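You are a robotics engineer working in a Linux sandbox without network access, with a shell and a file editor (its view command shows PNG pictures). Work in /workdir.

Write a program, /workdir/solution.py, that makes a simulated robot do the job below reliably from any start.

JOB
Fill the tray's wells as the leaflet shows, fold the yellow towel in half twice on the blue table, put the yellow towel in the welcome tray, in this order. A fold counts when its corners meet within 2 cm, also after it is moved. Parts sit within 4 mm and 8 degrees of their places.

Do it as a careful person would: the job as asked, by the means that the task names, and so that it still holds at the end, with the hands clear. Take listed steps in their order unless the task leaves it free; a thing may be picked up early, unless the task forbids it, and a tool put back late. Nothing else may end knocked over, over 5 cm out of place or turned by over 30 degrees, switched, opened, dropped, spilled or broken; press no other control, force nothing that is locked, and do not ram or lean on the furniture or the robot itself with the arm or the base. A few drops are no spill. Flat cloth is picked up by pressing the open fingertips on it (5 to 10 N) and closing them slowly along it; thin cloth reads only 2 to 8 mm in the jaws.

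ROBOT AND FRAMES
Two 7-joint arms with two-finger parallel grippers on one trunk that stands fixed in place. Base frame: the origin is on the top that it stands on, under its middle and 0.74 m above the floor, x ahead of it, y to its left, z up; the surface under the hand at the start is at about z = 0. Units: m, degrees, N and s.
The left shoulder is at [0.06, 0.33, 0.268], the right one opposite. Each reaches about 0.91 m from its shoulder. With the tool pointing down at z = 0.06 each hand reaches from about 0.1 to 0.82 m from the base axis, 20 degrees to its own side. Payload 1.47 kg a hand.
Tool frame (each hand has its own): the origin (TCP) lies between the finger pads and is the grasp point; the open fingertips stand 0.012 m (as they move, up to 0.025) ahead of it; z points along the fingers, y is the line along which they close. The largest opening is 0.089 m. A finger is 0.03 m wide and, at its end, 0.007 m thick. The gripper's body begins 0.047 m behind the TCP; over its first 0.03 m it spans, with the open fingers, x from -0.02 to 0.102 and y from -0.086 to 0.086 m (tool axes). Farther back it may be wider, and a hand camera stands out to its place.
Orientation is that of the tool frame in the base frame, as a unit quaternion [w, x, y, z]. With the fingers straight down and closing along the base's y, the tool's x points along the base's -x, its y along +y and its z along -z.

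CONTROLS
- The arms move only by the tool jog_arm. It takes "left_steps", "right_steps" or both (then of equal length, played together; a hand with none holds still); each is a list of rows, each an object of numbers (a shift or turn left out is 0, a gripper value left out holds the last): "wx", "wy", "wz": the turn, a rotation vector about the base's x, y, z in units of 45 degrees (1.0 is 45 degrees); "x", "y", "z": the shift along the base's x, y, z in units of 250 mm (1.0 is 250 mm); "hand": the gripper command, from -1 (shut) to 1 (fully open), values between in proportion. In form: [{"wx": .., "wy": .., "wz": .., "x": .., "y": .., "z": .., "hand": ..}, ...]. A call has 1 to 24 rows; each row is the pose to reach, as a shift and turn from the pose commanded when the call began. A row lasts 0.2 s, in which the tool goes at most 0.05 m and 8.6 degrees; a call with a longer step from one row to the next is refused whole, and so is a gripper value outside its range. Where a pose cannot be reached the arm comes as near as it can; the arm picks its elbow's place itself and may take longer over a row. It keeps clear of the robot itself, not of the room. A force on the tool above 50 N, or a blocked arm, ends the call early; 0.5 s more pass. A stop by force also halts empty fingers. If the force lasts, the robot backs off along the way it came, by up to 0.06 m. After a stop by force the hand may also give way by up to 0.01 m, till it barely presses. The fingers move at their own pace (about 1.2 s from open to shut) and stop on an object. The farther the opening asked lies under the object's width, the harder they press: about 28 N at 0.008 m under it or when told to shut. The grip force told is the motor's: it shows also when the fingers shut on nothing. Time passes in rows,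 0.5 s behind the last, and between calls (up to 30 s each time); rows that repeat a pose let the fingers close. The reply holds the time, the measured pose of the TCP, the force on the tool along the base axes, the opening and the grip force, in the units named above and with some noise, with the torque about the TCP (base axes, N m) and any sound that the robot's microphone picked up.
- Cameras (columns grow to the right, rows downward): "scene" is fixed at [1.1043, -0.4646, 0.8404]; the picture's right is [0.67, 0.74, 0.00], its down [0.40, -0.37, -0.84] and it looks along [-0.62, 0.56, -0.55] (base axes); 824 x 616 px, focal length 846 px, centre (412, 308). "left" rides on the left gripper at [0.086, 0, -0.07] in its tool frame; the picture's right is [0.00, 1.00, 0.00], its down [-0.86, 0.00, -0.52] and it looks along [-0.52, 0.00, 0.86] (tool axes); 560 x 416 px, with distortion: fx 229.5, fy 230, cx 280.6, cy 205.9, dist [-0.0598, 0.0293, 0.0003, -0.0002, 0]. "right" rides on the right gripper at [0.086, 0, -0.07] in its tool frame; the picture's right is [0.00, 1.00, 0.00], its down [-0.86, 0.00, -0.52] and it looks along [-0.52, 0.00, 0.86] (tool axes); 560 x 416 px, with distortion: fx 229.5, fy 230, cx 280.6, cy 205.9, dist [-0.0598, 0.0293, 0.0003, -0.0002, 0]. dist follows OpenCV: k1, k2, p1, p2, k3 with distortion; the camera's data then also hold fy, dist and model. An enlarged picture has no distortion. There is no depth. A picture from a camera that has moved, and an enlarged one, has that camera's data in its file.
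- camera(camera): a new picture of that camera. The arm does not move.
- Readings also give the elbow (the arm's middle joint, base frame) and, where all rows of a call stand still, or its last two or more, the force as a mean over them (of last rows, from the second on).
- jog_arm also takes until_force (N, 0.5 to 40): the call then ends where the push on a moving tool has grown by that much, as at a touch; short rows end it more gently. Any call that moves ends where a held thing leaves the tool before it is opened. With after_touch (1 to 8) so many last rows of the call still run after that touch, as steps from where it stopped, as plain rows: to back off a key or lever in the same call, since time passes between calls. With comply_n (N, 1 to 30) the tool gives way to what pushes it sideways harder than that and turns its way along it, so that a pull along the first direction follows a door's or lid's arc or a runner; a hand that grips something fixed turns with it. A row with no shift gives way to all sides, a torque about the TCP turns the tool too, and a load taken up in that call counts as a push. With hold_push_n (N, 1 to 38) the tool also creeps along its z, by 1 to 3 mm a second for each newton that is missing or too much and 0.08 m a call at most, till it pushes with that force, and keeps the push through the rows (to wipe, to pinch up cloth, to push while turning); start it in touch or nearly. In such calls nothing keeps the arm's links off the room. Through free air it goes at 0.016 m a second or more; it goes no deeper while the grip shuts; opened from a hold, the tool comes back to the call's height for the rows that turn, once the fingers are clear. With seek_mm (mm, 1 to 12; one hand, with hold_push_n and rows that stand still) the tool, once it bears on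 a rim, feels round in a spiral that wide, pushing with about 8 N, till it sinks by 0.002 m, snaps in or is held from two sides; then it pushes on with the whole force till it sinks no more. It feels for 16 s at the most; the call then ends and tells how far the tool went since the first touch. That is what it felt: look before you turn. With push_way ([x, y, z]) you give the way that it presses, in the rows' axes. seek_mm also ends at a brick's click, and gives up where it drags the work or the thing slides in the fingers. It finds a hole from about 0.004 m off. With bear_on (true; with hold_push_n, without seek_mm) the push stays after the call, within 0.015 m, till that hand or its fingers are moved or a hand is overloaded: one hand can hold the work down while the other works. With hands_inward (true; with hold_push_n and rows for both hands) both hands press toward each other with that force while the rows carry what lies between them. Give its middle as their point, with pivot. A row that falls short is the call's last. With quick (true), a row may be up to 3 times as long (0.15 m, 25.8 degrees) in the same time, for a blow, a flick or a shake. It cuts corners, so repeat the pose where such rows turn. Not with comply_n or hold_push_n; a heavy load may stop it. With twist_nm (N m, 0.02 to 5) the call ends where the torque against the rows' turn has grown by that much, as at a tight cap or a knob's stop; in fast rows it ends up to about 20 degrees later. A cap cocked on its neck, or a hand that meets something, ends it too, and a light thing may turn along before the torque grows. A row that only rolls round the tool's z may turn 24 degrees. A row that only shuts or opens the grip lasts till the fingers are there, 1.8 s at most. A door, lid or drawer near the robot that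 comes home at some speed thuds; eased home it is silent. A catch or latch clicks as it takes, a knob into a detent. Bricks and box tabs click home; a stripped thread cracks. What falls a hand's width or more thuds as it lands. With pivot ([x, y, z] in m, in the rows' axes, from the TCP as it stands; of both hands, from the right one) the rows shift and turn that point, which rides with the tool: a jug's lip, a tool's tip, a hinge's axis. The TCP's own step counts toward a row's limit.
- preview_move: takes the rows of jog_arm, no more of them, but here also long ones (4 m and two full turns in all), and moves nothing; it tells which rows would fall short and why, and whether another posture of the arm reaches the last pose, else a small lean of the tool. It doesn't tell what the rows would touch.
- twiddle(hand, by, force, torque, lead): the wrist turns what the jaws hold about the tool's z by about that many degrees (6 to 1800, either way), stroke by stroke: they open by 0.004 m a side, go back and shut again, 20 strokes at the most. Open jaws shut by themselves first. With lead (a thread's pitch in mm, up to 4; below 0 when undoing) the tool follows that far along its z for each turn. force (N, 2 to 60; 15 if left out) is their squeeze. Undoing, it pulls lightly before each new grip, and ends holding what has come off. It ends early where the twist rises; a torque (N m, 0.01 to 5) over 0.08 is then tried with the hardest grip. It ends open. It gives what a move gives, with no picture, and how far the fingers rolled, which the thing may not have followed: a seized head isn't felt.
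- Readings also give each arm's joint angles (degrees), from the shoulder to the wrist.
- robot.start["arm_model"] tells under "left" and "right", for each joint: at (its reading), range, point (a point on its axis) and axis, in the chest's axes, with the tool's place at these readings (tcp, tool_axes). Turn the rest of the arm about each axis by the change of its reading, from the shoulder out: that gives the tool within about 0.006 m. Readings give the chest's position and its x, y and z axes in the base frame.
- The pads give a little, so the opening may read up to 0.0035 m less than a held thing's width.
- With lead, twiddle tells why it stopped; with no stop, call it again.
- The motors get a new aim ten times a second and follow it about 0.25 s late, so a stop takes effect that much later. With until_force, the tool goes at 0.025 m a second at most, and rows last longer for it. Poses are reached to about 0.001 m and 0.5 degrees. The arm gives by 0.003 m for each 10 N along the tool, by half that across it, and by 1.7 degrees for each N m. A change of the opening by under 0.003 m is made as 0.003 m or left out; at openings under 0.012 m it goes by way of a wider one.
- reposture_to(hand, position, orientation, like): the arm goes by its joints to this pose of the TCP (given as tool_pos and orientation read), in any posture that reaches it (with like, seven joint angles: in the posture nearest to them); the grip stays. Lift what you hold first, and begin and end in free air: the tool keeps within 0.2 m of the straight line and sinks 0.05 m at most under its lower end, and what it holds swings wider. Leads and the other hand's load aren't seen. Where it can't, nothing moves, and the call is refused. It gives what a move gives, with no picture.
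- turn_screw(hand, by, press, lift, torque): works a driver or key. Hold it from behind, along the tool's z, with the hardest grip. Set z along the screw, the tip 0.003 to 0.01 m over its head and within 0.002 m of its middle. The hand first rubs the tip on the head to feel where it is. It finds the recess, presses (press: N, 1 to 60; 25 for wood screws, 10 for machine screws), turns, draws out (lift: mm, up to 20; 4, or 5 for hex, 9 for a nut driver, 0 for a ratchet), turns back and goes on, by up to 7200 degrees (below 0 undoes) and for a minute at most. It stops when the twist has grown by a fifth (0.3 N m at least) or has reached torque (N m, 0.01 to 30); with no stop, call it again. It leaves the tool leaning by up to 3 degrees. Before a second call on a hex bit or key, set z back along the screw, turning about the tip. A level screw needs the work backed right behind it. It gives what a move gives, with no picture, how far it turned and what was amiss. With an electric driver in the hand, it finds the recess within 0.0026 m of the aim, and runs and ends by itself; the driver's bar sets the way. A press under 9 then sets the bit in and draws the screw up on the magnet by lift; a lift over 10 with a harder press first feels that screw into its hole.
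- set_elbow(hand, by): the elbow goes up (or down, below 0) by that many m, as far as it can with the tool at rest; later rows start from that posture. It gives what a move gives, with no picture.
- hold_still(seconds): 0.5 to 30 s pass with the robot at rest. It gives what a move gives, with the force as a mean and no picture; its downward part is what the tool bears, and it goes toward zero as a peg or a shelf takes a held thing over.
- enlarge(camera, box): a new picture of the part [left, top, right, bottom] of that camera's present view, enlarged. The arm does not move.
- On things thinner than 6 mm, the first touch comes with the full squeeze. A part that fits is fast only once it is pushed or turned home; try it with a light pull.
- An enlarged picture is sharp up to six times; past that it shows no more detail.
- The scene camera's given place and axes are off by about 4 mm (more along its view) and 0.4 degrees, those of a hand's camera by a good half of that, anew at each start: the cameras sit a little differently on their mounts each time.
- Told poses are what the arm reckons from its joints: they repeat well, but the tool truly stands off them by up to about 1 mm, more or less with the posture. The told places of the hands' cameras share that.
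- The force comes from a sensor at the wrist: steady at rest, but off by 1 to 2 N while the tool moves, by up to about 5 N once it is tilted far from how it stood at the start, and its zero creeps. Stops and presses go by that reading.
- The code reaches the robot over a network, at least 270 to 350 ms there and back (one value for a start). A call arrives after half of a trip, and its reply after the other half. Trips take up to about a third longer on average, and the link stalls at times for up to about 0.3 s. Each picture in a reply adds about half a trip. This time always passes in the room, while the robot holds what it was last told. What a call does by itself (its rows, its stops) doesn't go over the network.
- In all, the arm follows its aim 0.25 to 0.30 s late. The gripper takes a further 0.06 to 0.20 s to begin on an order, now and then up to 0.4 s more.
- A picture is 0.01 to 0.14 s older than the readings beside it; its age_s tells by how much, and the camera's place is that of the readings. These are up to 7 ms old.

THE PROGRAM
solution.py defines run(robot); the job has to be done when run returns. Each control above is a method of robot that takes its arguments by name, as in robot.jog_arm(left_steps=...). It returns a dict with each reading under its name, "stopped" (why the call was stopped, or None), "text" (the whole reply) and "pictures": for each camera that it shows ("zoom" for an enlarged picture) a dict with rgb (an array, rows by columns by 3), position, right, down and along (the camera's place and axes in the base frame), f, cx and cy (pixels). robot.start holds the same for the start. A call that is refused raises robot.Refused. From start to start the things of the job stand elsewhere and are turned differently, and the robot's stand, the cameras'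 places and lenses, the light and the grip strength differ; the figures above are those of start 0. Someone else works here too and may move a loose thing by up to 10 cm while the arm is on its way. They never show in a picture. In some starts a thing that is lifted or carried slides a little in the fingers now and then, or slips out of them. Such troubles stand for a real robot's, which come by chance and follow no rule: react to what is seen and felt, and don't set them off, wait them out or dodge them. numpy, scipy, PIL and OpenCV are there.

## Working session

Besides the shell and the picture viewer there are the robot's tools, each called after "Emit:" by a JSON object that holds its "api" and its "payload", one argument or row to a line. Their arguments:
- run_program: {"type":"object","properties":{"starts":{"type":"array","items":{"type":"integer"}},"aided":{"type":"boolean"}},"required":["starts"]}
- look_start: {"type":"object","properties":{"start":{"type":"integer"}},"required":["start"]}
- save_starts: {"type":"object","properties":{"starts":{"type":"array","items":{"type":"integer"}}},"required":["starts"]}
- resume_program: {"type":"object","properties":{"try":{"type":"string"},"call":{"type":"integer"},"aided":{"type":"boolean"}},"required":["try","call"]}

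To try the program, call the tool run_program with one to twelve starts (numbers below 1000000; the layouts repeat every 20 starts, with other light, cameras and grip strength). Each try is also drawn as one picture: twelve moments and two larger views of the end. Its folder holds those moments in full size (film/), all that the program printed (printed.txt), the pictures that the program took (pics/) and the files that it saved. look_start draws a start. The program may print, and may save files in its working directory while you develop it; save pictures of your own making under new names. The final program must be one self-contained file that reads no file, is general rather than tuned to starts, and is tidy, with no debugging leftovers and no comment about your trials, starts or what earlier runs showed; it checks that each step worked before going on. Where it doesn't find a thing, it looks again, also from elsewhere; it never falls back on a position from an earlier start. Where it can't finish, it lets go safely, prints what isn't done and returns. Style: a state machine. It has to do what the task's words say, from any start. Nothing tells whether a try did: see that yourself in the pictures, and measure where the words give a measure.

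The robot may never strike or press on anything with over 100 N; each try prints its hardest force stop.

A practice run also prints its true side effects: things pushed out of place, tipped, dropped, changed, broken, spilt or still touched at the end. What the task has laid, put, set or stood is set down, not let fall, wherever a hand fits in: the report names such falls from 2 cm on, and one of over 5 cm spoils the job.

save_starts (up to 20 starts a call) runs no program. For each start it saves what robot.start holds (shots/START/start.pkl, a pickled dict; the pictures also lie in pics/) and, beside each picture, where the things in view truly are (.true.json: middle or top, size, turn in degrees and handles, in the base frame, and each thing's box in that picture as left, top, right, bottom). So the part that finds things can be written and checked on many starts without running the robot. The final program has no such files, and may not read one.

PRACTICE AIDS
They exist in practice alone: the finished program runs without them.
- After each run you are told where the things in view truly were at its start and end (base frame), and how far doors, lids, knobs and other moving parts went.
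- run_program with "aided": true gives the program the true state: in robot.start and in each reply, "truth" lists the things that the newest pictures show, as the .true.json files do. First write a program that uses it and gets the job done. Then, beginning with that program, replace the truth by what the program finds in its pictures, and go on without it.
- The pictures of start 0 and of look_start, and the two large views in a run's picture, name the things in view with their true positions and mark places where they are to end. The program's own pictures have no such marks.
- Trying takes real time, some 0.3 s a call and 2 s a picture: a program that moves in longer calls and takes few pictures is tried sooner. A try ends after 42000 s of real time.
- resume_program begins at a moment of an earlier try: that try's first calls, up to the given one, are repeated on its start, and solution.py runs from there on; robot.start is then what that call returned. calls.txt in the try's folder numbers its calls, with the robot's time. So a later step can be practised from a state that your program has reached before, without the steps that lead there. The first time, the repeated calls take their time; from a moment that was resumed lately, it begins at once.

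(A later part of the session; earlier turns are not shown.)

Emit:
{"api": "run_program", "payload": {
  "starts": [43,44,45,46,47,48,49,50,51,52,53,54],
  "aided": false
}}

```text
start 43: the program ran to its end; ended at 574 s after 315 calls; force stops 0; side effects: none; picture: runs/057_start43/film.png
truly, at the start (base frame, m): oak welcome tray middle [0.278, 0.709, 0.017], turned 125.0 degrees; blue tooth tumbler middle [0.201, 0.076, 0.043], turned -2.0 degrees; little shampoo bottle middle [0.461, 0.031, 0.039], turned 49.0 degrees; little gel bottle middle [0.186, -0.256, 0.043], turned 174.0 degrees; little lotion bottle middle [0.175, -0.148, 0.046], turned -123.0 degrees; wrapped rose soap middle [0.432, -0.107, 0.031], turned 125.0 degrees; yellow towel middle [0.329, 0.279, 0.022], its own corners [[0.257, 0.205, 0.01], [0.336, 0.366, 0.003], [0.34, 0.299, 0.065], [0.427, 0.148, 0.003]], 25% lying open; welcome tray top [0.256, 0.74, 0.006], turned 125.0 degrees
truly, at the end (base frame, m): oak welcome tray middle [0.278, 0.709, 0.017], turned 125.0 degrees; blue tooth tumbler middle [0.244, 0.557, 0.049], turned 105.0 degrees; little shampoo bottle middle [0.299, 0.596, 0.045], turned 118.0 degrees; little gel bottle middle [0.342, 0.627, 0.049], turned -168.0 degrees; little lotion bottle middle [0.383, 0.656, 0.052], turned -12.0 degrees; wrapped rose soap middle [0.427, 0.688, 0.037], turned 125.0 degrees; yellow towel middle [0.258, 0.753, 0.018], its own corners [[0.118, 0.74, 0.021], [0.121, 0.733, 0.016], [0.122, 0.732, 0.01], [0.125, 0.751, 0.026]], 27% lying open; blue table top [0.17, 0.3, 0.0], turned 90.0 degrees; welcome tray top [0.256, 0.74, 0.006], turned 125.0 degrees; welcome tray leaflet middle [-0.063, 0.637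, 0.133], turned 89.0 degrees
TAKE: stopped in row 8 (left hand): the held thing left the tool
After the first fold the corners lie about 0.6 cm apart.
After the first fold the corners lie about 0.7 cm apart.
After the second fold the corners lie about 0.9 cm apart.
After the way into the tray the corners lie about 1.8 cm apart.
The wells are filled, and the towel lies folded in the tray.

start 44: the program ran to its end; ended at 611 s after 323 calls; force stops 0; side effects: none; picture: runs/057_start44/film.png
truly, at the start (base frame, m): oak welcome tray middle [0.273, 0.624, 0.017], turned -23.0 degrees; blue tooth tumbler middle [0.354, -0.118, 0.043], turned 166.0 degrees; little shampoo bottle middle [0.469, 0.168, 0.039], turned 167.0 degrees; little gel bottle middle [0.334, -0.006, 0.043], turned -125.0 degrees; little lotion bottle middle [0.443, -0.15, 0.046], turned 38.0 degrees; wrapped rose soap middle [0.193, 0.016, 0.031], turned -22.0 degrees; yellow towel middle [0.277, 0.201, 0.022], its own corners [[0.193, 0.143, 0.009], [0.295, 0.287, 0.003], [0.298, 0.216, 0.062], [0.348, 0.056, 0.003]], 25% lying open; blue table top [0.17, 0.3, 0.0], turned 90.0 degrees; welcome tray top [0.308, 0.609, 0.006], turned -23.0 degrees
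truly, at the end (base frame, m): oak welcome tray middle [0.273, 0.624, 0.017], turned -23.0 degrees; blue tooth tumbler middle [0.224, 0.771, 0.049], turned 103.0 degrees; little shampoo bottle middle [0.198, 0.71, 0.045], turned 74.0 degrees; little gel bottle middle [0.176, 0.661, 0.049], turned -68.0 degrees; little lotion bottle middle [0.155, 0.614, 0.052], turned -29.0 degrees; wrapped rose soap middle [0.134, 0.565, 0.037], turned -23.0 degrees; yellow towel middle [0.312, 0.604, 0.018], its own corners [[0.426, 0.688, 0.022], [0.418, 0.694, 0.017], [0.408, 0.696, 0.009], [0.42, 0.682, 0.027]], 27% lying open; blue table top [0.17, 0.3, 0.0], turned 90.0 degrees; welcome tray top [0.308, 0.609, 0.006], turned -23.0 degrees; welcome tray leaflet middle [-0.05, 0.68, 0.133], turned 91.0 degrees
SEAT: stopped in row 14 (left hand): the held thing left the tool
After the first fold the corners lie about 0.0 cm apart.
After the first fold the corners lie about 1.1 cm apart.
After the second fold the corners lie about 0.8 cm apart.
After the way into the tray the corners lie about 1.4 cm apart.
The wells are filled, and the towel lies folded in the tray.

start 45: the program ran to its end; ended at 573 s after 328 calls; force stops 0; side effects: none; picture: runs/057_start45/film.png
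truly, at the start (base frame, m): oak welcome tray middle [0.248, 0.593, 0.017], turned -104.0 degrees; blue tooth tumbler middle [0.211, -0.018, 0.043], turned -99.0 degrees; little shampoo bottle middle [0.409, 0.096, 0.039], turned -29.0 degrees; little gel bottle middle [0.424, 0.011, 0.043], turned -124.0 degrees; little lotion bottle middle [0.479, 0.168, 0.046], turned 62.0 degrees; wrapped rose soap middle [0.411, -0.125, 0.031], turned -126.0 degrees; yellow towel middle [0.298, 0.215, 0.022], its own corners [[0.217, 0.152, 0.008], [0.317, 0.3, 0.003], [0.284, 0.246, 0.063], [0.374, 0.067, 0.003]], 25% lying open; blue table top [0.17, 0.3, 0.0], turned 90.0 degrees; welcome tray top [0.239, 0.556, 0.006], turned -104.0 degrees
truly, at the end (base frame, m): oak welcome tray middle [0.248, 0.593, 0.017], turned -104.0 degrees; blue tooth tumbler middle [0.387, 0.665, 0.049], turned 137.0 degrees; little shampoo bottle middle [0.322, 0.681, 0.045], turned 153.0 degrees; little gel bottle middle [0.271, 0.695, 0.049], turned 86.0 degrees; little lotion bottle middle [0.221, 0.707, 0.052], turned -113.0 degrees; wrapped rose soap middle [0.169, 0.722, 0.037], turned 76.0 degrees; yellow towel middle [0.232, 0.554, 0.018], its own corners [[0.328, 0.464, 0.032], [0.333, 0.463, 0.009], [0.335, 0.462, 0.015], [0.333, 0.457, 0.02]], 26% lying open; blue table top [0.17, 0.3, 0.0], turned 90.0 degrees; welcome tray top [0.239, 0.556, 0.006], turned -104.0 degrees; welcome tray leaflet middle [-0.065, 0.691, 0.133], turned 91.0 degrees
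After the first fold the corners lie about 0.2 cm apart.
After the first fold the corners lie about 0.7 cm apart.
After the second fold the corners lie about 1.0 cm apart.
After the way into the tray the corners lie about 0.8 cm apart.
The wells are filled, and the towel lies folded in the tray.

start 46: the program ran to its end; ended at 494 s after 280 calls; force stops 0; side effects: none; picture: runs/057_start46/film.png
truly, at the start (base frame, m): oak welcome tray middle [0.242, 0.632, 0.017], turned 163.0 degrees; blue tooth tumbler middle [0.408, -0.069, 0.043], turned 44.0 degrees; little shampoo bottle middle [0.212, 0.071, 0.039], turned -161.0 degrees; little gel bottle middle [0.145, -0.098, 0.043], turned 16.0 degrees; little lotion bottle middle [0.351, 0.041, 0.046], turned 17.0 degrees; wrapped rose soap middle [0.185, -0.17, 0.031], turned 57.0 degrees; yellow towel middle [0.278, 0.205, 0.021], its own corners [[0.192, 0.151, 0.009], [0.3, 0.291, 0.003], [0.306, 0.214, 0.054], [0.347, 0.059, 0.003]], 26% lying open; blue table top [0.17, 0.3, 0.0], turned 90.0 degrees; welcome tray top [0.206, 0.644, 0.006], turned 163.0 degrees
truly, at the end (base frame, m): oak welcome tray middle [0.242, 0.633, 0.017], turned 163.0 degrees; blue tooth tumbler middle [0.307, 0.492, 0.049], turned 169.0 degrees; little shampoo bottle middle [0.327, 0.555, 0.045], turned -23.0 degrees; little gel bottle middle [0.343, 0.606, 0.049], turned 163.0 degrees; little lotion bottle middle [0.358, 0.656, 0.052], turned 140.0 degrees; wrapped rose soap middle [0.373, 0.707, 0.037], turned 163.0 degrees; yellow towel middle [0.219, 0.642, 0.018], its own corners [[0.319, 0.739, 0.021], [0.31, 0.747, 0.015], [0.307, 0.741, 0.009], [0.315, 0.735, 0.027]], 26%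 lying open; blue table top [0.17, 0.3, 0.0], turned 90.0 degrees; welcome tray top [0.206, 0.644, 0.006], turned 163.0 degrees; welcome tray leaflet middle [-0.064, 0.67, 0.133], turned 90.0 degrees
After the first fold the corners lie about 0.5 cm apart.
After the first fold the corners lie about 1.2 cm apart.
After the second fold the corners lie about 0.9 cm apart.
After the way into the tray the corners lie about 1.2 cm apart.
The wells are filled, and the towel lies folded in the tray.

start 47: the program ran to its end; ended at 574 s after 297 calls; force stops 0; side effects: none; picture: runs/057_start47/film.png
truly, at the start (base frame, m): oak welcome tray middle [0.259, 0.708, 0.017], turned -23.0 degrees; blue tooth tumbler middle [0.122, -0.016, 0.043], turned -131.0 degrees; little shampoo bottle middle [0.467, 0.087, 0.039], turned 137.0 degrees; little gel bottle middle [0.47, -0.152, 0.043], turned -100.0 degrees; little lotion bottle middle [0.299, 0.036, 0.046], turned -69.0 degrees; wrapped rose soap middle [0.261, -0.236, 0.031], turned -153.0 degrees; yellow towel middle [0.303, 0.252, 0.022], its own corners [[0.211, 0.206, 0.009], [0.332, 0.335, 0.003], [0.331, 0.266, 0.062], [0.358, 0.098, 0.003]], 26% lying open; blue table top [0.17, 0.3, 0.0], turned 90.0 degrees; welcome tray top [0.294, 0.693, 0.006], turned -23.0 degrees
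truly, at the end (base frame, m): oak welcome tray middle [0.259, 0.708, 0.017], turned -23.0 degrees; blue tooth tumbler middle [0.209, 0.856, 0.049], turned 150.0 degrees; little shampoo bottle middle [0.182, 0.793, 0.045], turned 42.0 degrees; little gel bottle middle [0.162, 0.746, 0.049], turned -175.0 degrees; little lotion bottle middle [0.142, 0.698, 0.052], turned -131.0 degrees; wrapped rose soap middle [0.12, 0.647, 0.037], turned 157.0 degrees; yellow towel middle [0.293, 0.696, 0.018], its own corners [[0.184, 0.61, 0.023], [0.183, 0.608, 0.017], [0.184, 0.614, 0.009], [0.186, 0.619, 0.027]], 26% lying open; blue table top [0.17, 0.3, 0.0], turned 90.0 degrees; welcome tray top [0.294, 0.694, 0.006], turned -23.0 degrees; welcome tray leaflet middle [-0.066, 0.626, 0.133], turned 90.0 degrees
After the first fold the corners lie about 0.3 cm apart.
After the first fold the corners lie about 0.8 cm apart.
After the second fold the corners lie about 1.3 cm apart.
After the second fold the corners lie about 1.3 cm apart.
After the way into the tray the corners lie about 1.1 cm apart.
The wells are filled, and the towel lies folded in the tray.

start 48: the program ran to its end; ended at 2009 s after 1129 calls; force stops 0; side effects: none; picture: runs/057_start48/film.png
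truly, at the start (base frame, m): oak welcome tray middle [0.257, 0.594, 0.017], turned 16.0 degrees; blue tooth tumbler middle [0.359, -0.006, 0.043], turned -116.0 degrees; little shampoo bottle middle [0.235, -0.139, 0.039], turned -123.0 degrees; little gel bottle middle [0.471, 0.075, 0.043], turned -102.0 degrees; little lotion bottle middle [0.066, 0.123, 0.046], turned 23.0 degrees; wrapped rose soap middle [0.377, -0.098, 0.031], turned -101.0 degrees; yellow towel middle [0.29, 0.237, 0.023], its own corners [[0.208, 0.178, 0.009], [0.306, 0.323, 0.003], [0.298, 0.262, 0.066], [0.364, 0.094, 0.003]], 26% lying open; blue table top [0.17, 0.3, 0.0], turned 90.0 degrees; welcome tray top [0.294, 0.604, 0.006], turned 16.0 degrees
truly, at the end (base frame, m): oak welcome tray middle [0.268, 0.6, 0.017], turned 16.0 degrees; blue tooth tumbler middle [0.137, 0.684, 0.049], turned -144.0 degrees; little shampoo bottle middle [0.156, 0.619, 0.045], turned -126.0 degrees; little gel bottle middle [0.169, 0.569, 0.049], turned -139.0 degrees; little lotion bottle middle [0.197, 0.489, 0.043], turned 31.0 degrees; wrapped rose soap middle [0.419, 0.547, 0.037], turned -74.0 degrees; yellow towel middle [0.311, 0.004, 0.005], its own corners [[0.266, 0.211, 0.009], [0.263, -0.223, 0.01], [0.445, -0.238, 0.01], [0.424, 0.255, 0.003]], 79% lying open; blue table top [0.17, 0.3, 0.0], turned 90.0 degrees; welcome tray top [0.305, 0.611, 0.006], turned 16.0 degrees
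SEAT: stopped in row 1 (left hand): the arm was blocked (forearm on something outside)
RECOVER: stopped in row 2 (left hand): the arm was blocked (forearm on something outside)
TAKE: the fingers met something over the lotion
TAKE: the fingers met something over the lotion
TAKE: the fingers met something over the lotion
TAKE: the fingers met something over the lotion
TAKE: the fingers met something over the lotion
After the first fold the corners lie about 0.4 cm apart.
After the first fold the corners lie about 0.8 cm apart.
After the second fold the corners lie about 1.3 cm apart.
Stopped, since the time is up. Not done: the towel is not folded twice; the towel is not in the tray.

start 49: the program ran to its end; ended at 995 s after 518 calls; force stops 0; side effects: none; picture: runs/057_start49/film.png
truly, at the start (base frame, m): oak welcome tray middle [0.269, 0.603, 0.017], turned 64.0 degrees; blue tooth tumbler middle [0.433, -0.142, 0.043], turned -74.0 degrees; little shampoo bottle middle [0.258, -0.081, 0.039], turned -115.0 degrees; little gel bottle middle [0.422, -0.034, 0.043], turned 27.0 degrees; little lotion bottle middle [0.129, -0.217, 0.046], turned 49.0 degrees; wrapped rose soap middle [0.22, -0.148, 0.031], turned -147.0 degrees; yellow towel middle [0.325, 0.119, 0.022], its own corners [[0.245, 0.055, 0.008], [0.335, 0.207, 0.003], [0.346, 0.136, 0.061], [0.407, -0.02, 0.003]], 26% lying open; welcome tray top [0.286, 0.637, 0.006], turned 64.0 degrees
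truly, at the end (base frame, m): oak welcome tray middle [0.269, 0.603, 0.017], turned 63.0 degrees; blue tooth tumbler middle [0.119, 0.562, 0.049], turned -41.0 degrees; little shampoo bottle middle [0.179, 0.533, 0.045], turned -70.0 degrees; little gel bottle middle [0.226, 0.509, 0.049], turned 52.0 degrees; little lotion bottle middle [0.271, 0.486, 0.052], turned -54.0 degrees; wrapped rose soap middle [0.32, 0.462, 0.037], turned -117.0 degrees; yellow towel middle [0.285, 0.625, 0.018], its own corners [[0.36, 0.509, 0.02], [0.369, 0.511, 0.017], [0.369, 0.517, 0.01], [0.354, 0.514, 0.026]], 27% lying open; blue table top [0.17, 0.2, 0.0], turned 90.0 degrees; welcome tray top [0.286, 0.637, 0.006], turned 63.0 degrees; welcome tray leaflet middle [-0.061, 0.631, 0.133], turned 91.0 degrees
After the first fold the corners lie about 0.0 cm apart.
After the first fold the corners lie about 1.1 cm apart.
After the second fold the corners lie about 1.2 cm apart.
After the way into the tray the corners lie about 1.5 cm apart.
The wells are filled, and the towel lies folded in the tray.

start 50: the program ran to its end; ended at 670 s after 343 calls; force stops 0; side effects: none; picture: runs/057_start50/film.png
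truly, at the start (base frame, m): oak welcome tray middle [0.308, 0.49, 0.017], turned -172.0 degrees; blue tooth tumbler middle [0.097, -0.13, 0.043], turned 95.0 degrees; little shampoo bottle middle [0.195, -0.315, 0.039], turned 138.0 degrees; little gel bottle middle [0.225, 0.0, 0.043], turned 18.0 degrees; little lotion bottle middle [0.015, -0.127, 0.046], turned -110.0 degrees; wrapped rose soap middle [0.422, -0.265, 0.031], turned -115.0 degrees; yellow towel middle [0.331, 0.113, 0.022], its own corners [[0.246, 0.057, 0.009], [0.351, 0.199, 0.003], [0.34, 0.132, 0.067], [0.403, -0.032, 0.003]], 26% lying open; blue table top [0.17, 0.2, 0.0], turned 90.0 degrees; welcome tray top [0.27, 0.485, 0.006], turned -172.0 degrees
truly, at the end (base frame, m): oak welcome tray middle [0.308, 0.49, 0.017], turned -172.0 degrees; blue tooth tumbler middle [0.426, 0.389, 0.049], turned -118.0 degrees; little shampoo bottle middle [0.418, 0.455, 0.045], turned -2.0 degrees; little gel bottle middle [0.412, 0.509, 0.049], turned -175.0 degrees; little lotion bottle middle [0.404, 0.558, 0.052], turned -65.0 degrees; wrapped rose soap middle [0.397, 0.613, 0.037], turned 9.0 degrees; yellow towel middle [0.283, 0.483, 0.018], its own corners [[0.334, 0.603, 0.035], [0.324, 0.61, 0.009], [0.329, 0.613, 0.015], [0.335, 0.612, 0.02]], 26% lying open; blue table top [0.17, 0.2, 0.0], turned 90.0 degrees; welcome tray top [0.271, 0.485, 0.006], turned -172.0 degrees
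SEAT: stopped in row 7 (left hand): the held thing left the tool
After the first fold the corners lie about 0.0 cm apart.
After the first fold the corners lie about 1.3 cm apart.
After the second fold the corners lie about 1.2 cm apart.
After the way into the tray the corners lie about 1.5 cm apart.
The wells are filled, and the towel lies folded in the tray.

start 51: the program ran to its end; ended at 1034 s after 521 calls; force stops 0; side effects: none; picture: runs/057_start51/film.png
truly, at the start (base frame, m): oak welcome tray middle [0.277, 0.674, 0.017], turned 71.0 degrees; blue tooth tumbler middle [0.058, 0.103, 0.043], turned 22.0 degrees; little shampoo bottle middle [0.057, -0.23, 0.039], turned -120.0 degrees; little gel bottle middle [0.178, -0.194, 0.043], turned -112.0 degrees; little lotion bottle middle [0.467, 0.098, 0.046], turned 123.0 degrees; wrapped rose soap middle [0.138, 0.051, 0.031], turned -73.0 degrees; yellow towel middle [0.278, 0.285, 0.022], its own corners [[0.212, 0.203, 0.009], [0.272, 0.373, 0.003], [0.281, 0.31, 0.063], [0.389, 0.167, 0.003]], 26% lying open; blue table top [0.17, 0.3, 0.0], turned 90.0 degrees; welcome tray top [0.29, 0.71, 0.006], turned 71.0 degrees
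truly, at the end (base frame, m): oak welcome tray middle [0.278, 0.669, 0.017], turned 70.0 degrees; blue tooth tumbler middle [0.133, 0.612, 0.049], turned 76.0 degrees; little shampoo bottle middle [0.196, 0.589, 0.045], turned -122.0 degrees; little gel bottle middle [0.246, 0.571, 0.049], turned -43.0 degrees; little lotion bottle middle [0.294, 0.552, 0.052], turned 126.0 degrees; wrapped rose soap middle [0.344, 0.533, 0.037], turned 69.0 degrees; yellow towel middle [0.3, 0.719, 0.018], its own corners [[0.204, 0.819, 0.015], [0.212, 0.826, 0.021], [0.218, 0.823, 0.031], [0.203, 0.814, 0.009]], 27% lying open; blue table top [0.17, 0.3, 0.0], turned 90.0 degrees; welcome tray top [0.291, 0.704, 0.006], turned 70.0 degrees; welcome tray leaflet middle [-0.056, 0.636, 0.133], turned 92.0 degrees
After the first fold the corners lie about 0.2 cm apart.
After the first fold the corners lie about 0.9 cm apart.
After the second fold the corners lie about 1.7 cm apart.
After the way into the tray the corners lie about 2.3 cm apart.
After the first fold the corners lie about 0.3 cm apart.
After the first fold the corners lie about 0.9 cm apart.
After the second fold the corners lie about 1.0 cm apart.
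After the way into the tray the corners lie about 1.7 cm apart.
The wells are filled, and the towel lies folded in the tray.

start 52: the program ran to its end; ended at 1079 s after 656 calls; force stops 0; side effects: none; picture: runs/057_start52/film.png
truly, at the start (base frame, m): oak welcome tray middle [0.236, 0.597, 0.017], turned -11.0 degrees; blue tooth tumbler middle [0.268, -0.116, 0.043], turned -103.0 degrees; little shampoo bottle middle [0.454, -0.154, 0.039], turned 117.0 degrees; little gel bottle middle [0.208, 0.112, 0.043], turned -108.0 degrees; little lotion bottle middle [0.226, -0.023, 0.046], turned 153.0 degrees; wrapped rose soap middle [0.3, -0.239, 0.031], turned -141.0 degrees; yellow towel middle [0.293, 0.185, 0.022], its own corners [[0.187, 0.163, 0.009], [0.324, 0.272, 0.003], [0.275, 0.224, 0.064], [0.39, 0.053, 0.007]], 25% lying open; blue table top [0.17, 0.3, 0.0], turned 90.0 degrees; welcome tray top [0.273, 0.59, 0.006], turned -11.0 degrees
truly, at the end (base frame, m): oak welcome tray middle [0.236, 0.597, 0.017], turned -11.0 degrees; blue tooth tumbler middle [0.156, 0.73, 0.049], turned -152.0 degrees; little shampoo bottle middle [0.143, 0.665, 0.045], turned 84.0 degrees; little gel bottle middle [0.133, 0.613, 0.049], turned -110.0 degrees; little lotion bottle middle [0.123, 0.564, 0.052], turned 92.0 degrees; wrapped rose soap middle [0.33, -0.029, 0.031], turned -144.0 degrees; yellow towel middle [0.293, 0.185, 0.021], its own corners [[0.189, 0.168, 0.007], [0.324, 0.272, 0.003], [0.275, 0.224, 0.064], [0.39, 0.053, 0.007]], 25% lying open; blue table top [0.17, 0.3, 0.0], turned 90.0 degrees; welcome tray top [0.273, 0.59, 0.006], turned -11.0 degrees
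Stopped, since the soap could not be put into its well. Not done: the soap is not in its well; the towel is not folded twice; the towel is not in the tray.

start 53: the program ran to its end; ended at 687 s after 344 calls; force stops 0; side effects: none; picture: runs/057_start53/film.png
truly, at the start (base frame, m): oak welcome tray middle [0.267, 0.703, 0.017], turned 8.0 degrees; blue tooth tumbler middle [0.44, -0.139, 0.043], turned -30.0 degrees; little shampoo bottle middle [0.325, -0.061, 0.039], turned 120.0 degrees; little gel bottle middle [0.428, 0.032, 0.043], turned 80.0 degrees; little lotion bottle middle [0.353, -0.204, 0.046], turned -16.0 degrees; wrapped rose soap middle [0.476, 0.057, 0.031], turned 74.0 degrees; yellow towel middle [0.368, 0.192, 0.023], its own corners [[0.289, 0.128, 0.009], [0.384, 0.276, 0.003], [0.38, 0.21, 0.065], [0.447, 0.05, 0.003]], 25% lying open; blue table top [0.17, 0.3, 0.0], turned 90.0 degrees; welcome tray top [0.304, 0.709, 0.006], turned 8.0 degrees
truly, at the end (base frame, m): oak welcome tray middle [0.267, 0.703, 0.017], turned 8.0 degrees; blue tooth tumbler middle [0.147, 0.803, 0.049], turned -60.0 degrees; little shampoo bottle middle [0.157, 0.736, 0.045], turned 101.0 degrees; little gel bottle middle [0.164, 0.684, 0.049], turned 17.0 degrees; little lotion bottle middle [0.171, 0.634, 0.052], turned -34.0 degrees; wrapped rose soap middle [0.18, 0.578, 0.037], turned 9.0 degrees; yellow towel middle [0.298, 0.71, 0.018], its own corners [[0.244, 0.586, 0.02], [0.25, 0.575, 0.019], [0.254, 0.581, 0.01], [0.252, 0.589, 0.028]], 26% lying open; blue table top [0.17, 0.3, 0.0], turned 90.0 degrees; welcome tray top [0.304, 0.708, 0.006], turned 8.0 degrees; welcome tray leaflet middle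 [-0.057, 0.731, 0.133], turned 89.0 degrees
After the first fold the corners lie about 0.0 cm apart.
After the first fold the corners lie about 0.8 cm apart.
After the second fold the corners lie about 1.2 cm apart.
After the way into the tray the corners lie about 1.6 cm apart.
The wells are filled, and the towel lies folded in the tray.

start 54: the program ran to its end; ended at 549 s after 292 calls; force stops 0; side effects: none; picture: runs/057_start54/film.png
truly, at the start (base frame, m): oak welcome tray middle [0.291, 0.633, 0.017], turned 66.0 degrees; blue tooth tumbler middle [0.177, -0.103, 0.043], turned 90.0 degrees; little shampoo bottle middle [0.229, -0.011, 0.039], turned -170.0 degrees; little gel bottle middle [0.094, -0.015, 0.043], turned 9.0 degrees; little lotion bottle middle [0.334, -0.135, 0.046], turned 171.0 degrees; wrapped rose soap middle [0.445, -0.029, 0.031], turned -55.0 degrees; yellow towel middle [0.285, 0.247, 0.022], its own corners [[0.215, 0.169, 0.009], [0.28, 0.336, 0.003], [0.279, 0.275, 0.068], [0.397, 0.128, 0.003]], 26% lying open; blue table top [0.17, 0.3, 0.0], turned 90.0 degrees; welcome tray top [0.306, 0.668, 0.006], turned 66.0 degrees
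truly, at the end (base frame, m): oak welcome tray middle [0.291, 0.633, 0.017], turned 66.0 degrees; blue tooth tumbler middle [0.142, 0.585, 0.049], turned 148.0 degrees; little shampoo bottle middle [0.204, 0.558, 0.045], turned -125.0 degrees; little gel bottle middle [0.253, 0.536, 0.049], turned 1.0 degrees; little lotion bottle middle [0.298, 0.516, 0.052], turned -151.0 degrees; wrapped rose soap middle [0.348, 0.493, 0.037], turned -115.0 degrees; yellow towel middle [0.301, 0.671, 0.018], its own corners [[0.223, 0.786, 0.021], [0.218, 0.782, 0.015], [0.219, 0.778, 0.009], [0.231, 0.784, 0.026]], 26% lying open; blue table top [0.17, 0.3, 0.0], turned 90.0 degrees; welcome tray top [0.306, 0.668, 0.006], turned 66.0 degrees; welcome tray leaflet middle [-0.046, 0.699, 0.133], turned 89.0 degrees
After the first fold the corners lie about 0.2 cm apart.
After the first fold the corners lie about 0.9 cm apart.
After the second fold the corners lie about 0.6 cm apart.
After the second fold the corners lie about 0.6 cm apart.
After the way into the tray the corners lie about 1.3 cm apart.
The wells are filled, and the towel lies folded in the tray.
```

```bash
cd /workdir/runs; for s in 43 44 45 46 47 48 49 50 51 52 53 54; do echo $s $(grep -v "^#" 057_start$s/log.txt | tail -1 | awk '{print $2}') $(grep "^#" 057_start$s/log.txt | awk '{print $2}' | sed -n '/VIEW_TOWEL/,$p' | grep -v VIEW_TOWEL | cut -c1-2,7-8| tr '\n' ' '); done
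```

```text
43 t=0/3913 DRUT DRUT SP SP FIFO CHST SE_F CHPA SL CHPA ST CHST CHWE
44 t=0/3853 DRUT DRUT SP SP FIFO CHST SE_F CHPA SL CHPA ST CHST CHWE
45 t=0/4197 DRUT DRUT DRUT DRUT SP FIFO CHST SE_F CHPA SL CHPA ST CHST CHWE
46 t=0/3751 DRUT DRUT SP SP FIFO CHST SE_F CHPA SL CHPA ST CHST CHWE
47 t=0/3905 DRUT DRUT SP SP FIFO CHST SE_F CHPA SL CHPA SL CHPA ST CHST CHWE
48 t=2009/10664 DRUT DRUT SP FIFO CHST SE_F CHPA SL CHPA ST CHST LIUT DRUT SP SP
49 t=0/8746 DRUT DRUT SP DRUT SP SP SP SP DRUT SP SP SP SP DRUT SP SP FIFO CHST SE_F CHPA SL CHPA ST CHST CHWE
50 t=0/4214 DRUT DRUT DRUT SP SP FIFO CHST SE_F CHPA SL CHPA ST CHST CHWE
51 t=0/8354 DRUT DRUT SP DRUT SP FIFO CHST SE_F CHPA SL CHPA ST CHST LIUT DRUT DRUT SP SP FIFO CHST SE_F CHPA SL CHPA ST CHST CHWE
52 t=1079/4186
53 t=0/4947 DRUT DRUT SP DRUT SP SP SP FIFO CHST SE_F CHPA SL CHPA ST CHST CHWE
54 t=0/4052 DRUT DRUT SP SP FIFO CHST SE_F CHPA SL CHPA SL CHPA ST CHST CHWE
```

```bash
cd /workdir/runs; grep -v "preview_move" 057_start48/log.txt | cut -c1-210 | awk '/^# VIEW_TOWEL/{exit} {print}' | tail -n +75 | head -190
```

```text
74 t=160/540 jog_arm {'left_steps': 13}  |l [0.0637, 0.1231, 0.1401] o=0.048 F=[-0.4, 0.2, 0.1]
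75 t=0/542 camera {'camera': 'left'} 
76 t=162/545 jog_arm {'left_steps': 1}  |l [0.0671, 0.1228, 0.1256] o=0.048 F=[0.1, 0.1, 0.2]
77 t=166/552 jog_arm {'left_steps': 2, 'until_force': 6}  |l [0.0676, 0.1228, 0.06] o=0.048 F=[0.1, 0.1, 0.3]
78 t=168/559 jog_arm {'left_steps': 1}  |l [0.0674, 0.1231, 0.0599] o=0.026 F=[0.0, 0.1, -0.3]
79 t=171/569 jog_arm {'left_steps': 8}  |l [0.0672, 0.1218, 0.1743] o=0.026 F=[0.2, 0.5, -0.5]
# SEAT 79
80 t=175/581 jog_arm {'left_steps': 11}  |l [0.4592, 0.1447, 0.2601] o=0.026 F=[0.0, -0.5, -0.2]
81 t=178/595 reposture_to {'hand': 'left'}  |l [0.5496, 0.4161, 0.3858] o=0.026 F=[-0.1, -0.3, -0.7]
82 t=182/608 reposture_to {'hand': 'left'}  |l [0.3714, 0.641, 0.2591] o=0.026 F=[0.2, 0.2, -0.4]
84 t=184/619 jog_arm {'left_steps': 7}  |l [0.1748, 0.5156, 0.1806] o=0.026 F=[-0.2, 0.3, -0.7]
85 t=0/623 camera {'camera': 'left'} 
86 t=188/635 jog_arm {'left_steps': 4}  |l [0.1727, 0.5153, 0.1059] o=0.026 F=[-0.2, 0.1, -0.5]
87 t=0/638 camera {'camera': 'left'} 
88 t=190/644 jog_arm {'left_steps': 1}  |l [0.1728, 0.515, 0.1016] o=0.026 F=[-0.2, -0.1, -0.4]
89 t=193/657 jog_arm {'left_steps': 2, 'until_force': 3}  |l [0.17, 0.5168, 0.1005] o=0.026 F=[0.2, 0.0, -0.2] stopped in row 1 (left hand): the arm was blocked (forearm on something outside); the commanded pos
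# RECOVER 89
90 t=194/663 hold_still {'seconds': 0.5} 
91 t=196/671 jog_arm {'left_steps': 2}  |l [0.1699, 0.517, 0.1288] o=0.026 F=[-0.1, 0.1, -0.7] stopped in row 2 (left hand): the arm was blocked (forearm on something outside); the commanded pose is now the mea
92 t=199/684 jog_arm {'left_steps': 3, 'until_force': 3}  |l [0.1693, 0.517, 0.0897] o=0.026 F=[-0.1, -0.1, 0.7] stopped in row 2 (left hand): the force on the tool changed by as much as was asked; the commande
93 t=201/690 jog_arm {'left_steps': 1}  |l [0.1694, 0.517, 0.0897] o=0.0456 F=[0.1, 0.4, 0.0]
94 t=203/701 jog_arm {'left_steps': 2}  |l [0.1669, 0.5179, 0.1585] o=0.0456 F=[-0.1, 0.0, 0.0] stopped in row 2 (left hand): the arm was blocked (forearm on something outside); the commanded pose is now the me
95 t=205/707 jog_arm {'right_steps': 1}  |r [0.3309, -0.6202, 0.3202] o=0.0888 F=[-0.3, 0.0, -0.1]
96 t=206/710 jog_arm {'right_steps': 1}  |r [0.331, -0.6201, 0.3202] o=0.0888 F=[-0.3, 0.0, 0.1]
# RECOVER 96
97 t=208/714 hold_still {'seconds': 0.5} 
98 t=209/718 jog_arm {'left_steps': 1}  |l [0.1669, 0.5178, 0.1751] o=0.0456 F=[0.0, 0.1, 0.1]
# SET_DOWN 98
100 t=214/733 jog_arm {'left_steps': 20}  |l [0.3286, 0.009, 0.1754] o=0.0456 F=[0.1, -0.4, -0.4]
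101 t=0/735 camera {'camera': 'left'} 
102 t=218/743 jog_arm {'left_steps': 5}  |l [0.3287, 0.0091, 0.0855] o=0.0456 F=[-0.1, -0.5, 0.3]
103 t=220/751 jog_arm {'left_steps': 1, 'until_force': 3}  |l [0.3289, 0.0092, 0.0487] o=0.0456 F=[-0.4, 0.0, 0.1]
104 t=222/757 jog_arm {'left_steps': 1}  |l [0.3288, 0.0093, 0.0486] o=0.0488 F=[-0.3, 0.0, -0.1]
105 t=224/764 jog_arm {'left_steps': 4}  |l [0.3285, 0.0089, 0.1397] o=0.0488 F=[0.3, -0.1, -0.7]
# CHOOSE 105
# TAKE 105
107 t=227/774 jog_arm {'left_steps': 1}  |l [0.3306, 0.0096, 0.1397] o=0.0488 F=[-0.1, 0.1, -0.1]
108 t=0/777 camera {'camera': 'left'} 
# CHOOSE 108
# SEARCH 108
110 t=230/786 jog_arm {'left_steps': 4}  |l [0.33, 0.0105, 0.2793] o=0.0488 F=[0.0, 0.2, -0.7]
111 t=0/789 camera {'camera': 'left'} 
113 t=233/803 jog_arm {'left_steps': 4}  |l [0.28, 0.0791, 0.321] o=0.0488 F=[-0.8, 0.2, -0.3]
114 t=0/808 camera {'camera': 'left'} 
116 t=239/832 jog_arm {'left_steps': 17}  |l [0.1905, 0.5255, 0.1994] o=0.0488 F=[-0.3, -0.5, 0.0]
117 t=0/835 camera {'camera': 'left'} 
# CHOOSE 117
# TAKE 117
119 t=244/857 jog_arm {'left_steps': 6}  |l [0.1818, 0.5047, 0.1432] o=0.0488 F=[-0.4, 0.4, -0.7]
120 t=0/861 camera {'camera': 'left'} 
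# CHOOSE 120
# TAKE 120
121 t=247/873 jog_arm {'left_steps': 6}  |l [0.3721, 0.6415, 0.2601] o=0.0488 F=[0.1, 0.1, -0.4]
122 t=251/888 reposture_to {'hand': 'left'}  |l [0.371, 0.641, 0.2592] o=0.0488 F=[-0.2, 0.1, 0.0]
124 t=253/902 jog_arm {'left_steps': 7}  |l [0.185, 0.4947, 0.1415] o=0.0488 F=[0.1, -0.1, 0.2]
125 t=0/905 camera {'camera': 'left'} 
# CHOOSE 125
# SEARCH 125
127 t=256/916 jog_arm {'left_steps': 4}  |l [0.1596, 0.568, 0.2304] o=0.0488 F=[-0.4, 0.2, 0.0]
128 t=0/919 camera {'camera': 'left'} 
130 t=260/929 jog_arm {'left_steps': 7}  |l [0.1608, 0.5684, 0.2298] o=0.0488 F=[-0.1, 0.3, 0.1]
131 t=0/932 camera {'camera': 'left'} 
133 t=265/954 jog_arm {'left_steps': 18}  |l [0.1604, 0.568, 0.2298] o=0.0488 F=[0.0, 0.4, 0.5]
134 t=0/957 camera {'camera': 'left'} 
136 t=271/982 jog_arm {'left_steps': 19}  |l [0.1761, 0.4961, 0.2801] o=0.0488 F=[-0.1, 0.2, 0.1]
137 t=0/985 camera {'camera': 'left'} 
139 t=275/1001 jog_arm {'left_steps': 6}  |l [0.1804, 0.5391, 0.1999] o=0.0488 F=[0.0, 0.3, 0.7]
140 t=0/1005 camera {'camera': 'left'} 
# CHOOSE 140
# TAKE 140
142 t=283/1038 jog_arm {'left_steps': 17}  |l [0.1844, 0.5, 0.1424] o=0.0488 F=[0.4, 0.1, 0.1]
143 t=0/1041 camera {'camera': 'left'} 
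144 t=285/1050 jog_arm {'left_steps': 2}  |l [0.1788, 0.5135, 0.1261] o=0.0488 F=[-0.2, -0.2, 0.6]
145 t=289/1068 jog_arm {'left_steps': 2, 'until_force': 6}  |l [0.1787, 0.5143, 0.0658] o=0.0488 F=[-0.3, 0.6, 0.6] stopped in row 2 (left hand): the force on the tool changed by as much as was asked; the comma
# RECOVER 145
146 t=290/1078 hold_still {'seconds': 0.5} 
147 t=291/1088 jog_arm {'left_steps': 1}  |l [0.1783, 0.5136, 0.0657] o=0.0488 F=[0.3, 0.0, 0.4]
148 t=292/1099 jog_arm {'left_steps': 2}  |l [0.1786, 0.5137, 0.1394] o=0.0488 F=[-0.2, -0.1, -0.1]
# CHOOSE 148
# SEARCH 148
150 t=295/1114 jog_arm {'left_steps': 6}  |l [0.1595, 0.568, 0.2306] o=0.0488 F=[0.4, -0.3, 0.2]
151 t=0/1116 camera {'camera': 'left'} 
153 t=298/1129 jog_arm {'left_steps': 7}  |l [0.1601, 0.5683, 0.23] o=0.0488 F=[0.2, -0.1, 0.0]
154 t=0/1132 camera {'camera': 'left'} 
156 t=304/1160 jog_arm {'left_steps': 18}  |l [0.1601, 0.5684, 0.2298] o=0.0488 F=[-0.3, -0.3, -0.1]
157 t=0/1164 camera {'camera': 'left'} 
159 t=310/1188 jog_arm {'left_steps': 19}  |l [0.1775, 0.5131, 0.2804] o=0.0488 F=[-0.4, 0.1, 0.0]
160 t=0/1193 camera {'camera': 'left'} 
162 t=314/1210 jog_arm {'left_steps': 6}  |l [0.1783, 0.5462, 0.1995] o=0.0488 F=[0.3, 0.2, -0.3]
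163 t=0/1214 camera {'camera': 'left'} 
# CHOOSE 163
# TAKE 163
165 t=322/1257 jog_arm {'left_steps': 21}  |l [0.1844, 0.4992, 0.1427] o=0.0488 F=[-0.2, -0.3, -0.1]
166 t=0/1261 camera {'camera': 'left'} 
167 t=324/1270 jog_arm {'left_steps': 2}  |l [0.1779, 0.5143, 0.1248] o=0.0488 F=[-0.1, -0.2, -0.2]
168 t=328/1291 jog_arm {'left_steps': 2, 'until_force': 6}  |l [0.1783, 0.515, 0.0653] o=0.0488 F=[0.2, 0.5, 1.4] stopped in row 2 (left hand): the force on the tool changed by as much as was asked; the command
# RECOVER 168
169 t=330/1306 hold_still {'seconds': 0.5} 
170 t=331/1313 jog_arm {'left_steps': 1}  |l [0.1778, 0.5142, 0.0654] o=0.0488 F=[-0.3, 0.3, 1.0]
171 t=332/1323 jog_arm {'left_steps': 2}  |l [0.1777, 0.5137, 0.1398] o=0.0488 F=[0.1, 0.2, -0.1]
# CHOOSE 171
# SEARCH 171
173 t=336/1338 jog_arm {'left_steps': 10}  |l [0.1599, 0.5689, 0.2302] o=0.0488 F=[-0.1, -0.1, 0.2]
174 t=0/1342 camera {'camera': 'left'} 
176 t=339/1356 jog_arm {'left_steps': 7}  |l [0.1599, 0.5682, 0.2302] o=0.0488 F=[0.5, 0.2, 0.1]
177 t=0/1359 camera {'camera': 'left'} 
179 t=344/1381 jog_arm {'left_steps': 18}  |l [0.1601, 0.5681, 0.2296] o=0.0488 F=[0.0, 0.4, 0.1]
180 t=0/1384 camera {'camera': 'left'} 
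182 t=350/1408 jog_arm {'left_steps': 19}  |l [0.1783, 0.5139, 0.2804] o=0.0488 F=[-0.5, 0.0, 0.1]
183 t=0/1412 camera {'camera': 'left'} 
185 t=354/1429 jog_arm {'left_steps': 6}  |l [0.1785, 0.5433, 0.1992] o=0.0488 F=[-0.1, 0.0, 0.0]
186 t=0/1431 camera {'camera': 'left'} 
# CHOOSE 186
# TAKE 186
188 t=360/1452 jog_arm {'left_steps': 4}  |l [0.1853, 0.5005, 0.1402] o=0.0488 F=[-0.2, 0.2, -0.4]
189 t=0/1455 camera {'camera': 'left'} 
# CHOOSE 189
# TAKE 189
190 t=363/1466 jog_arm {'left_steps': 6}  |l [0.3711, 0.6412, 0.2612] o=0.0488 F=[-0.4, 0.1, 0.0]
191 t=367/1476 reposture_to {'hand': 'left'}  |l [0.3709, 0.6412, 0.2598] o=0.0488 F=[-0.5, -0.1, 0.1]
193 t=369/1485 jog_arm {'left_steps': 7}  |l [0.1896, 0.4851, 0.1397] o=0.0488 F=[-0.1, 0.2, 0.4]
194 t=0/1488 camera {'camera': 'left'} 
# CHOOSE 194
# SEARCH 194
196 t=373/1499 jog_arm {'left_steps': 3}  |l [0.1608, 0.5675, 0.2303] o=0.0488 F=[-0.2, 0.7, 0.3]
197 t=0/1502 camera {'camera': 'left'} 
199 t=377/1514 jog_arm {'left_steps': 7}  |l [0.1592, 0.5683, 0.2296] o=0.0488 F=[0.0, 0.2, 0.5]
200 t=0/1516 camera {'camera': 'left'} 
202 t=383/1533 jog_arm {'left_steps': 18}  |l [0.1592, 0.5682, 0.2306] o=0.0488 F=[0.1, 0.2, 0.7]
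203 t=0/1535 camera {'camera': 'left'} 
205 t=389/1554 jog_arm {'left_steps': 20}  |l [0.1898, 0.485, 0.2797] o=0.0488 F=[0.2, 0.3, 0.3]
206 t=0/1557 camera {'camera': 'left'} 
208 t=393/1573 jog_arm {'left_steps': 6}  |l [0.1757, 0.5386, 0.1998] o=0.0488 F=[-0.3, -0.3, 0.2]
209 t=0/1576 camera {'camera': 'left'} 
# CHOOSE 209
# TAKE 209
211 t=398/1597 jog_arm {'left_steps': 3}  |l [0.185, 0.4998, 0.1406] o=0.0488 F=[-0.1, -0.2, 0.5]
212 t=0/1599 camera {'camera': 'left'} 
# CHOOSE 212
# SEARCH 212
214 t=403/1615 jog_arm {'left_steps': 13}  |l [0.1595, 0.5689, 0.2298] o=0.0488 F=[0.3, 0.2, 0.1]
215 t=0/1617 camera {'camera': 'left'} 
217 t=406/1628 jog_arm {'left_steps': 7}  |l [0.1598, 0.5674, 0.2305] o=0.0488 F=[-0.2, 0.4, 0.0]
218 t=0/1630 camera {'camera': 'left'} 
220 t=412/1648 jog_arm {'left_steps': 18}  |l [0.1604, 0.5684, 0.2296] o=0.0488 F=[-0.3, 0.4, 0.5]
221 t=0/1652 camera {'camera': 'left'} 
223 t=418/1669 jog_arm {'left_steps': 19}  |l [0.1728, 0.5104, 0.2802] o=0.0488 F=[0.0, 0.8, 0.3]
224 t=0/1671 camera {'camera': 'left'} 
226 t=422/1685 jog_arm {'left_steps': 6}  |l [0.1786, 0.5421, 0.1997] o=0.0488 F=[-0.7, 0.1, 0.2]
227 t=0/1687 camera {'camera': 'left'} 
# CHOOSE 227
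# TAKE 227
229 t=428/1708 jog_arm {'left_steps': 7}  |l [0.1851, 0.4999, 0.1399] o=0.0488 F=[0.0, 0.3, 0.0]
230 t=0/1710 camera {'camera': 'left'} 
# CHOOSE 230
# SEARCH 230
232 t=434/1723 jog_arm {'left_steps': 17}  |l [0.1598, 0.5683, 0.2305] o=0.0488 F=[-0.4, 0.3, 0.0]
233 t=0/1724 camera {'camera': 'left'} 
235 t=437/1730 jog_arm {'left_steps': 7}  |l [0.1599, 0.5681, 0.2301] o=0.0488 F=[-0.1, 0.1, 0.2]
236 t=0/1732 camera {'camera': 'left'} 
238 t=443/1745 jog_arm {'left_steps': 18}  |l [0.16, 0.5682, 0.23] o=0.0488 F=[-0.5, 0.5, 0.0]
239 t=0/1747 camera {'camera': 'left'} 
241 t=448/1763 jog_arm {'left_steps': 19}  |l [0.1743, 0.5074, 0.2798] o=0.0488 F=[-0.1, -0.1, 0.1]
242 t=0/1765 camera {'camera': 'left'} 
244 t=453/1779 jog_arm {'left_steps': 6}  |l [0.1784, 0.543, 0.2001] o=0.0488 F=[-0.1, 0.1, 0.1]
245 t=0/1781 camera {'camera': 'left'} 
# CHOOSE 245
# TAKE 245
247 t=461/1801 jog_arm {'left_steps': 18}  |l [0.1854, 0.4998, 0.1434] o=0.0488 F=[-0.6, 0.3, 0.5]
248 t=0/1804 camera {'camera': 'left'} 
# CHOOSE 248
# SEARCH 248
250 t=465/1814 jog_arm {'left_steps': 9}  |l [0.1595, 0.5694, 0.2309] o=0.0488 F=[-0.1, 0.4, -0.5]
251 t=0/1817 camera {'camera': 'left'} 
253 t=468/1827 jog_arm {'left_steps': 7}  |l [0.16, 0.5673, 0.2296] o=0.0488 F=[-0.1, 0.5, 0.0]
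254 t=0/1829 camera {'camera': 'left'} 
256 t=474/1845 jog_arm {'left_steps': 18}  |l [0.1601, 0.5683, 0.2299] o=0.0488 F=[0.0, 0.2, -0.1]
257 t=0/1847 camera {'camera': 'left'} 
259 t=480/1859 jog_arm {'left_steps': 19}  |l [0.1731, 0.5092, 0.2801] o=0.0488 F=[0.2, 0.1, 0.1]
260 t=0/1860 camera {'camera': 'left'} 
262 t=484/1870 jog_arm {'left_steps': 6}  |l [0.1783, 0.5425, 0.2] o=0.0488 F=[-0.4, 0.1, -0.1]
263 t=0/1872 camera {'camera': 'left'} 
# CHOOSE 263
# TAKE 263
265 t=489/1888 jog_arm {'left_steps': 11}  |l [0.1851, 0.4976, 0.1421] o=0.0488 F=[0.2, 0.3, 0.3]
266 t=0/1891 camera {'camera': 'left'} 
267 t=491/1894 jog_arm {'left_steps': 2}  |l [0.1744, 0.5021, 0.1255] o=0.0488 F=[-0.2, 0.2, 0.0]
268 t=495/1905 jog_arm {'left_steps': 2, 'until_force': 6}  |l [0.1749, 0.5027, 0.0653] o=0.0488 F=[-0.1, 0.8, 1.7] stopped in row 2 (left hand): the force on the tool changed by as much as was asked; the comma
# RECOVER 268
269 t=496/1909 hold_still {'seconds': 0.5} 
```

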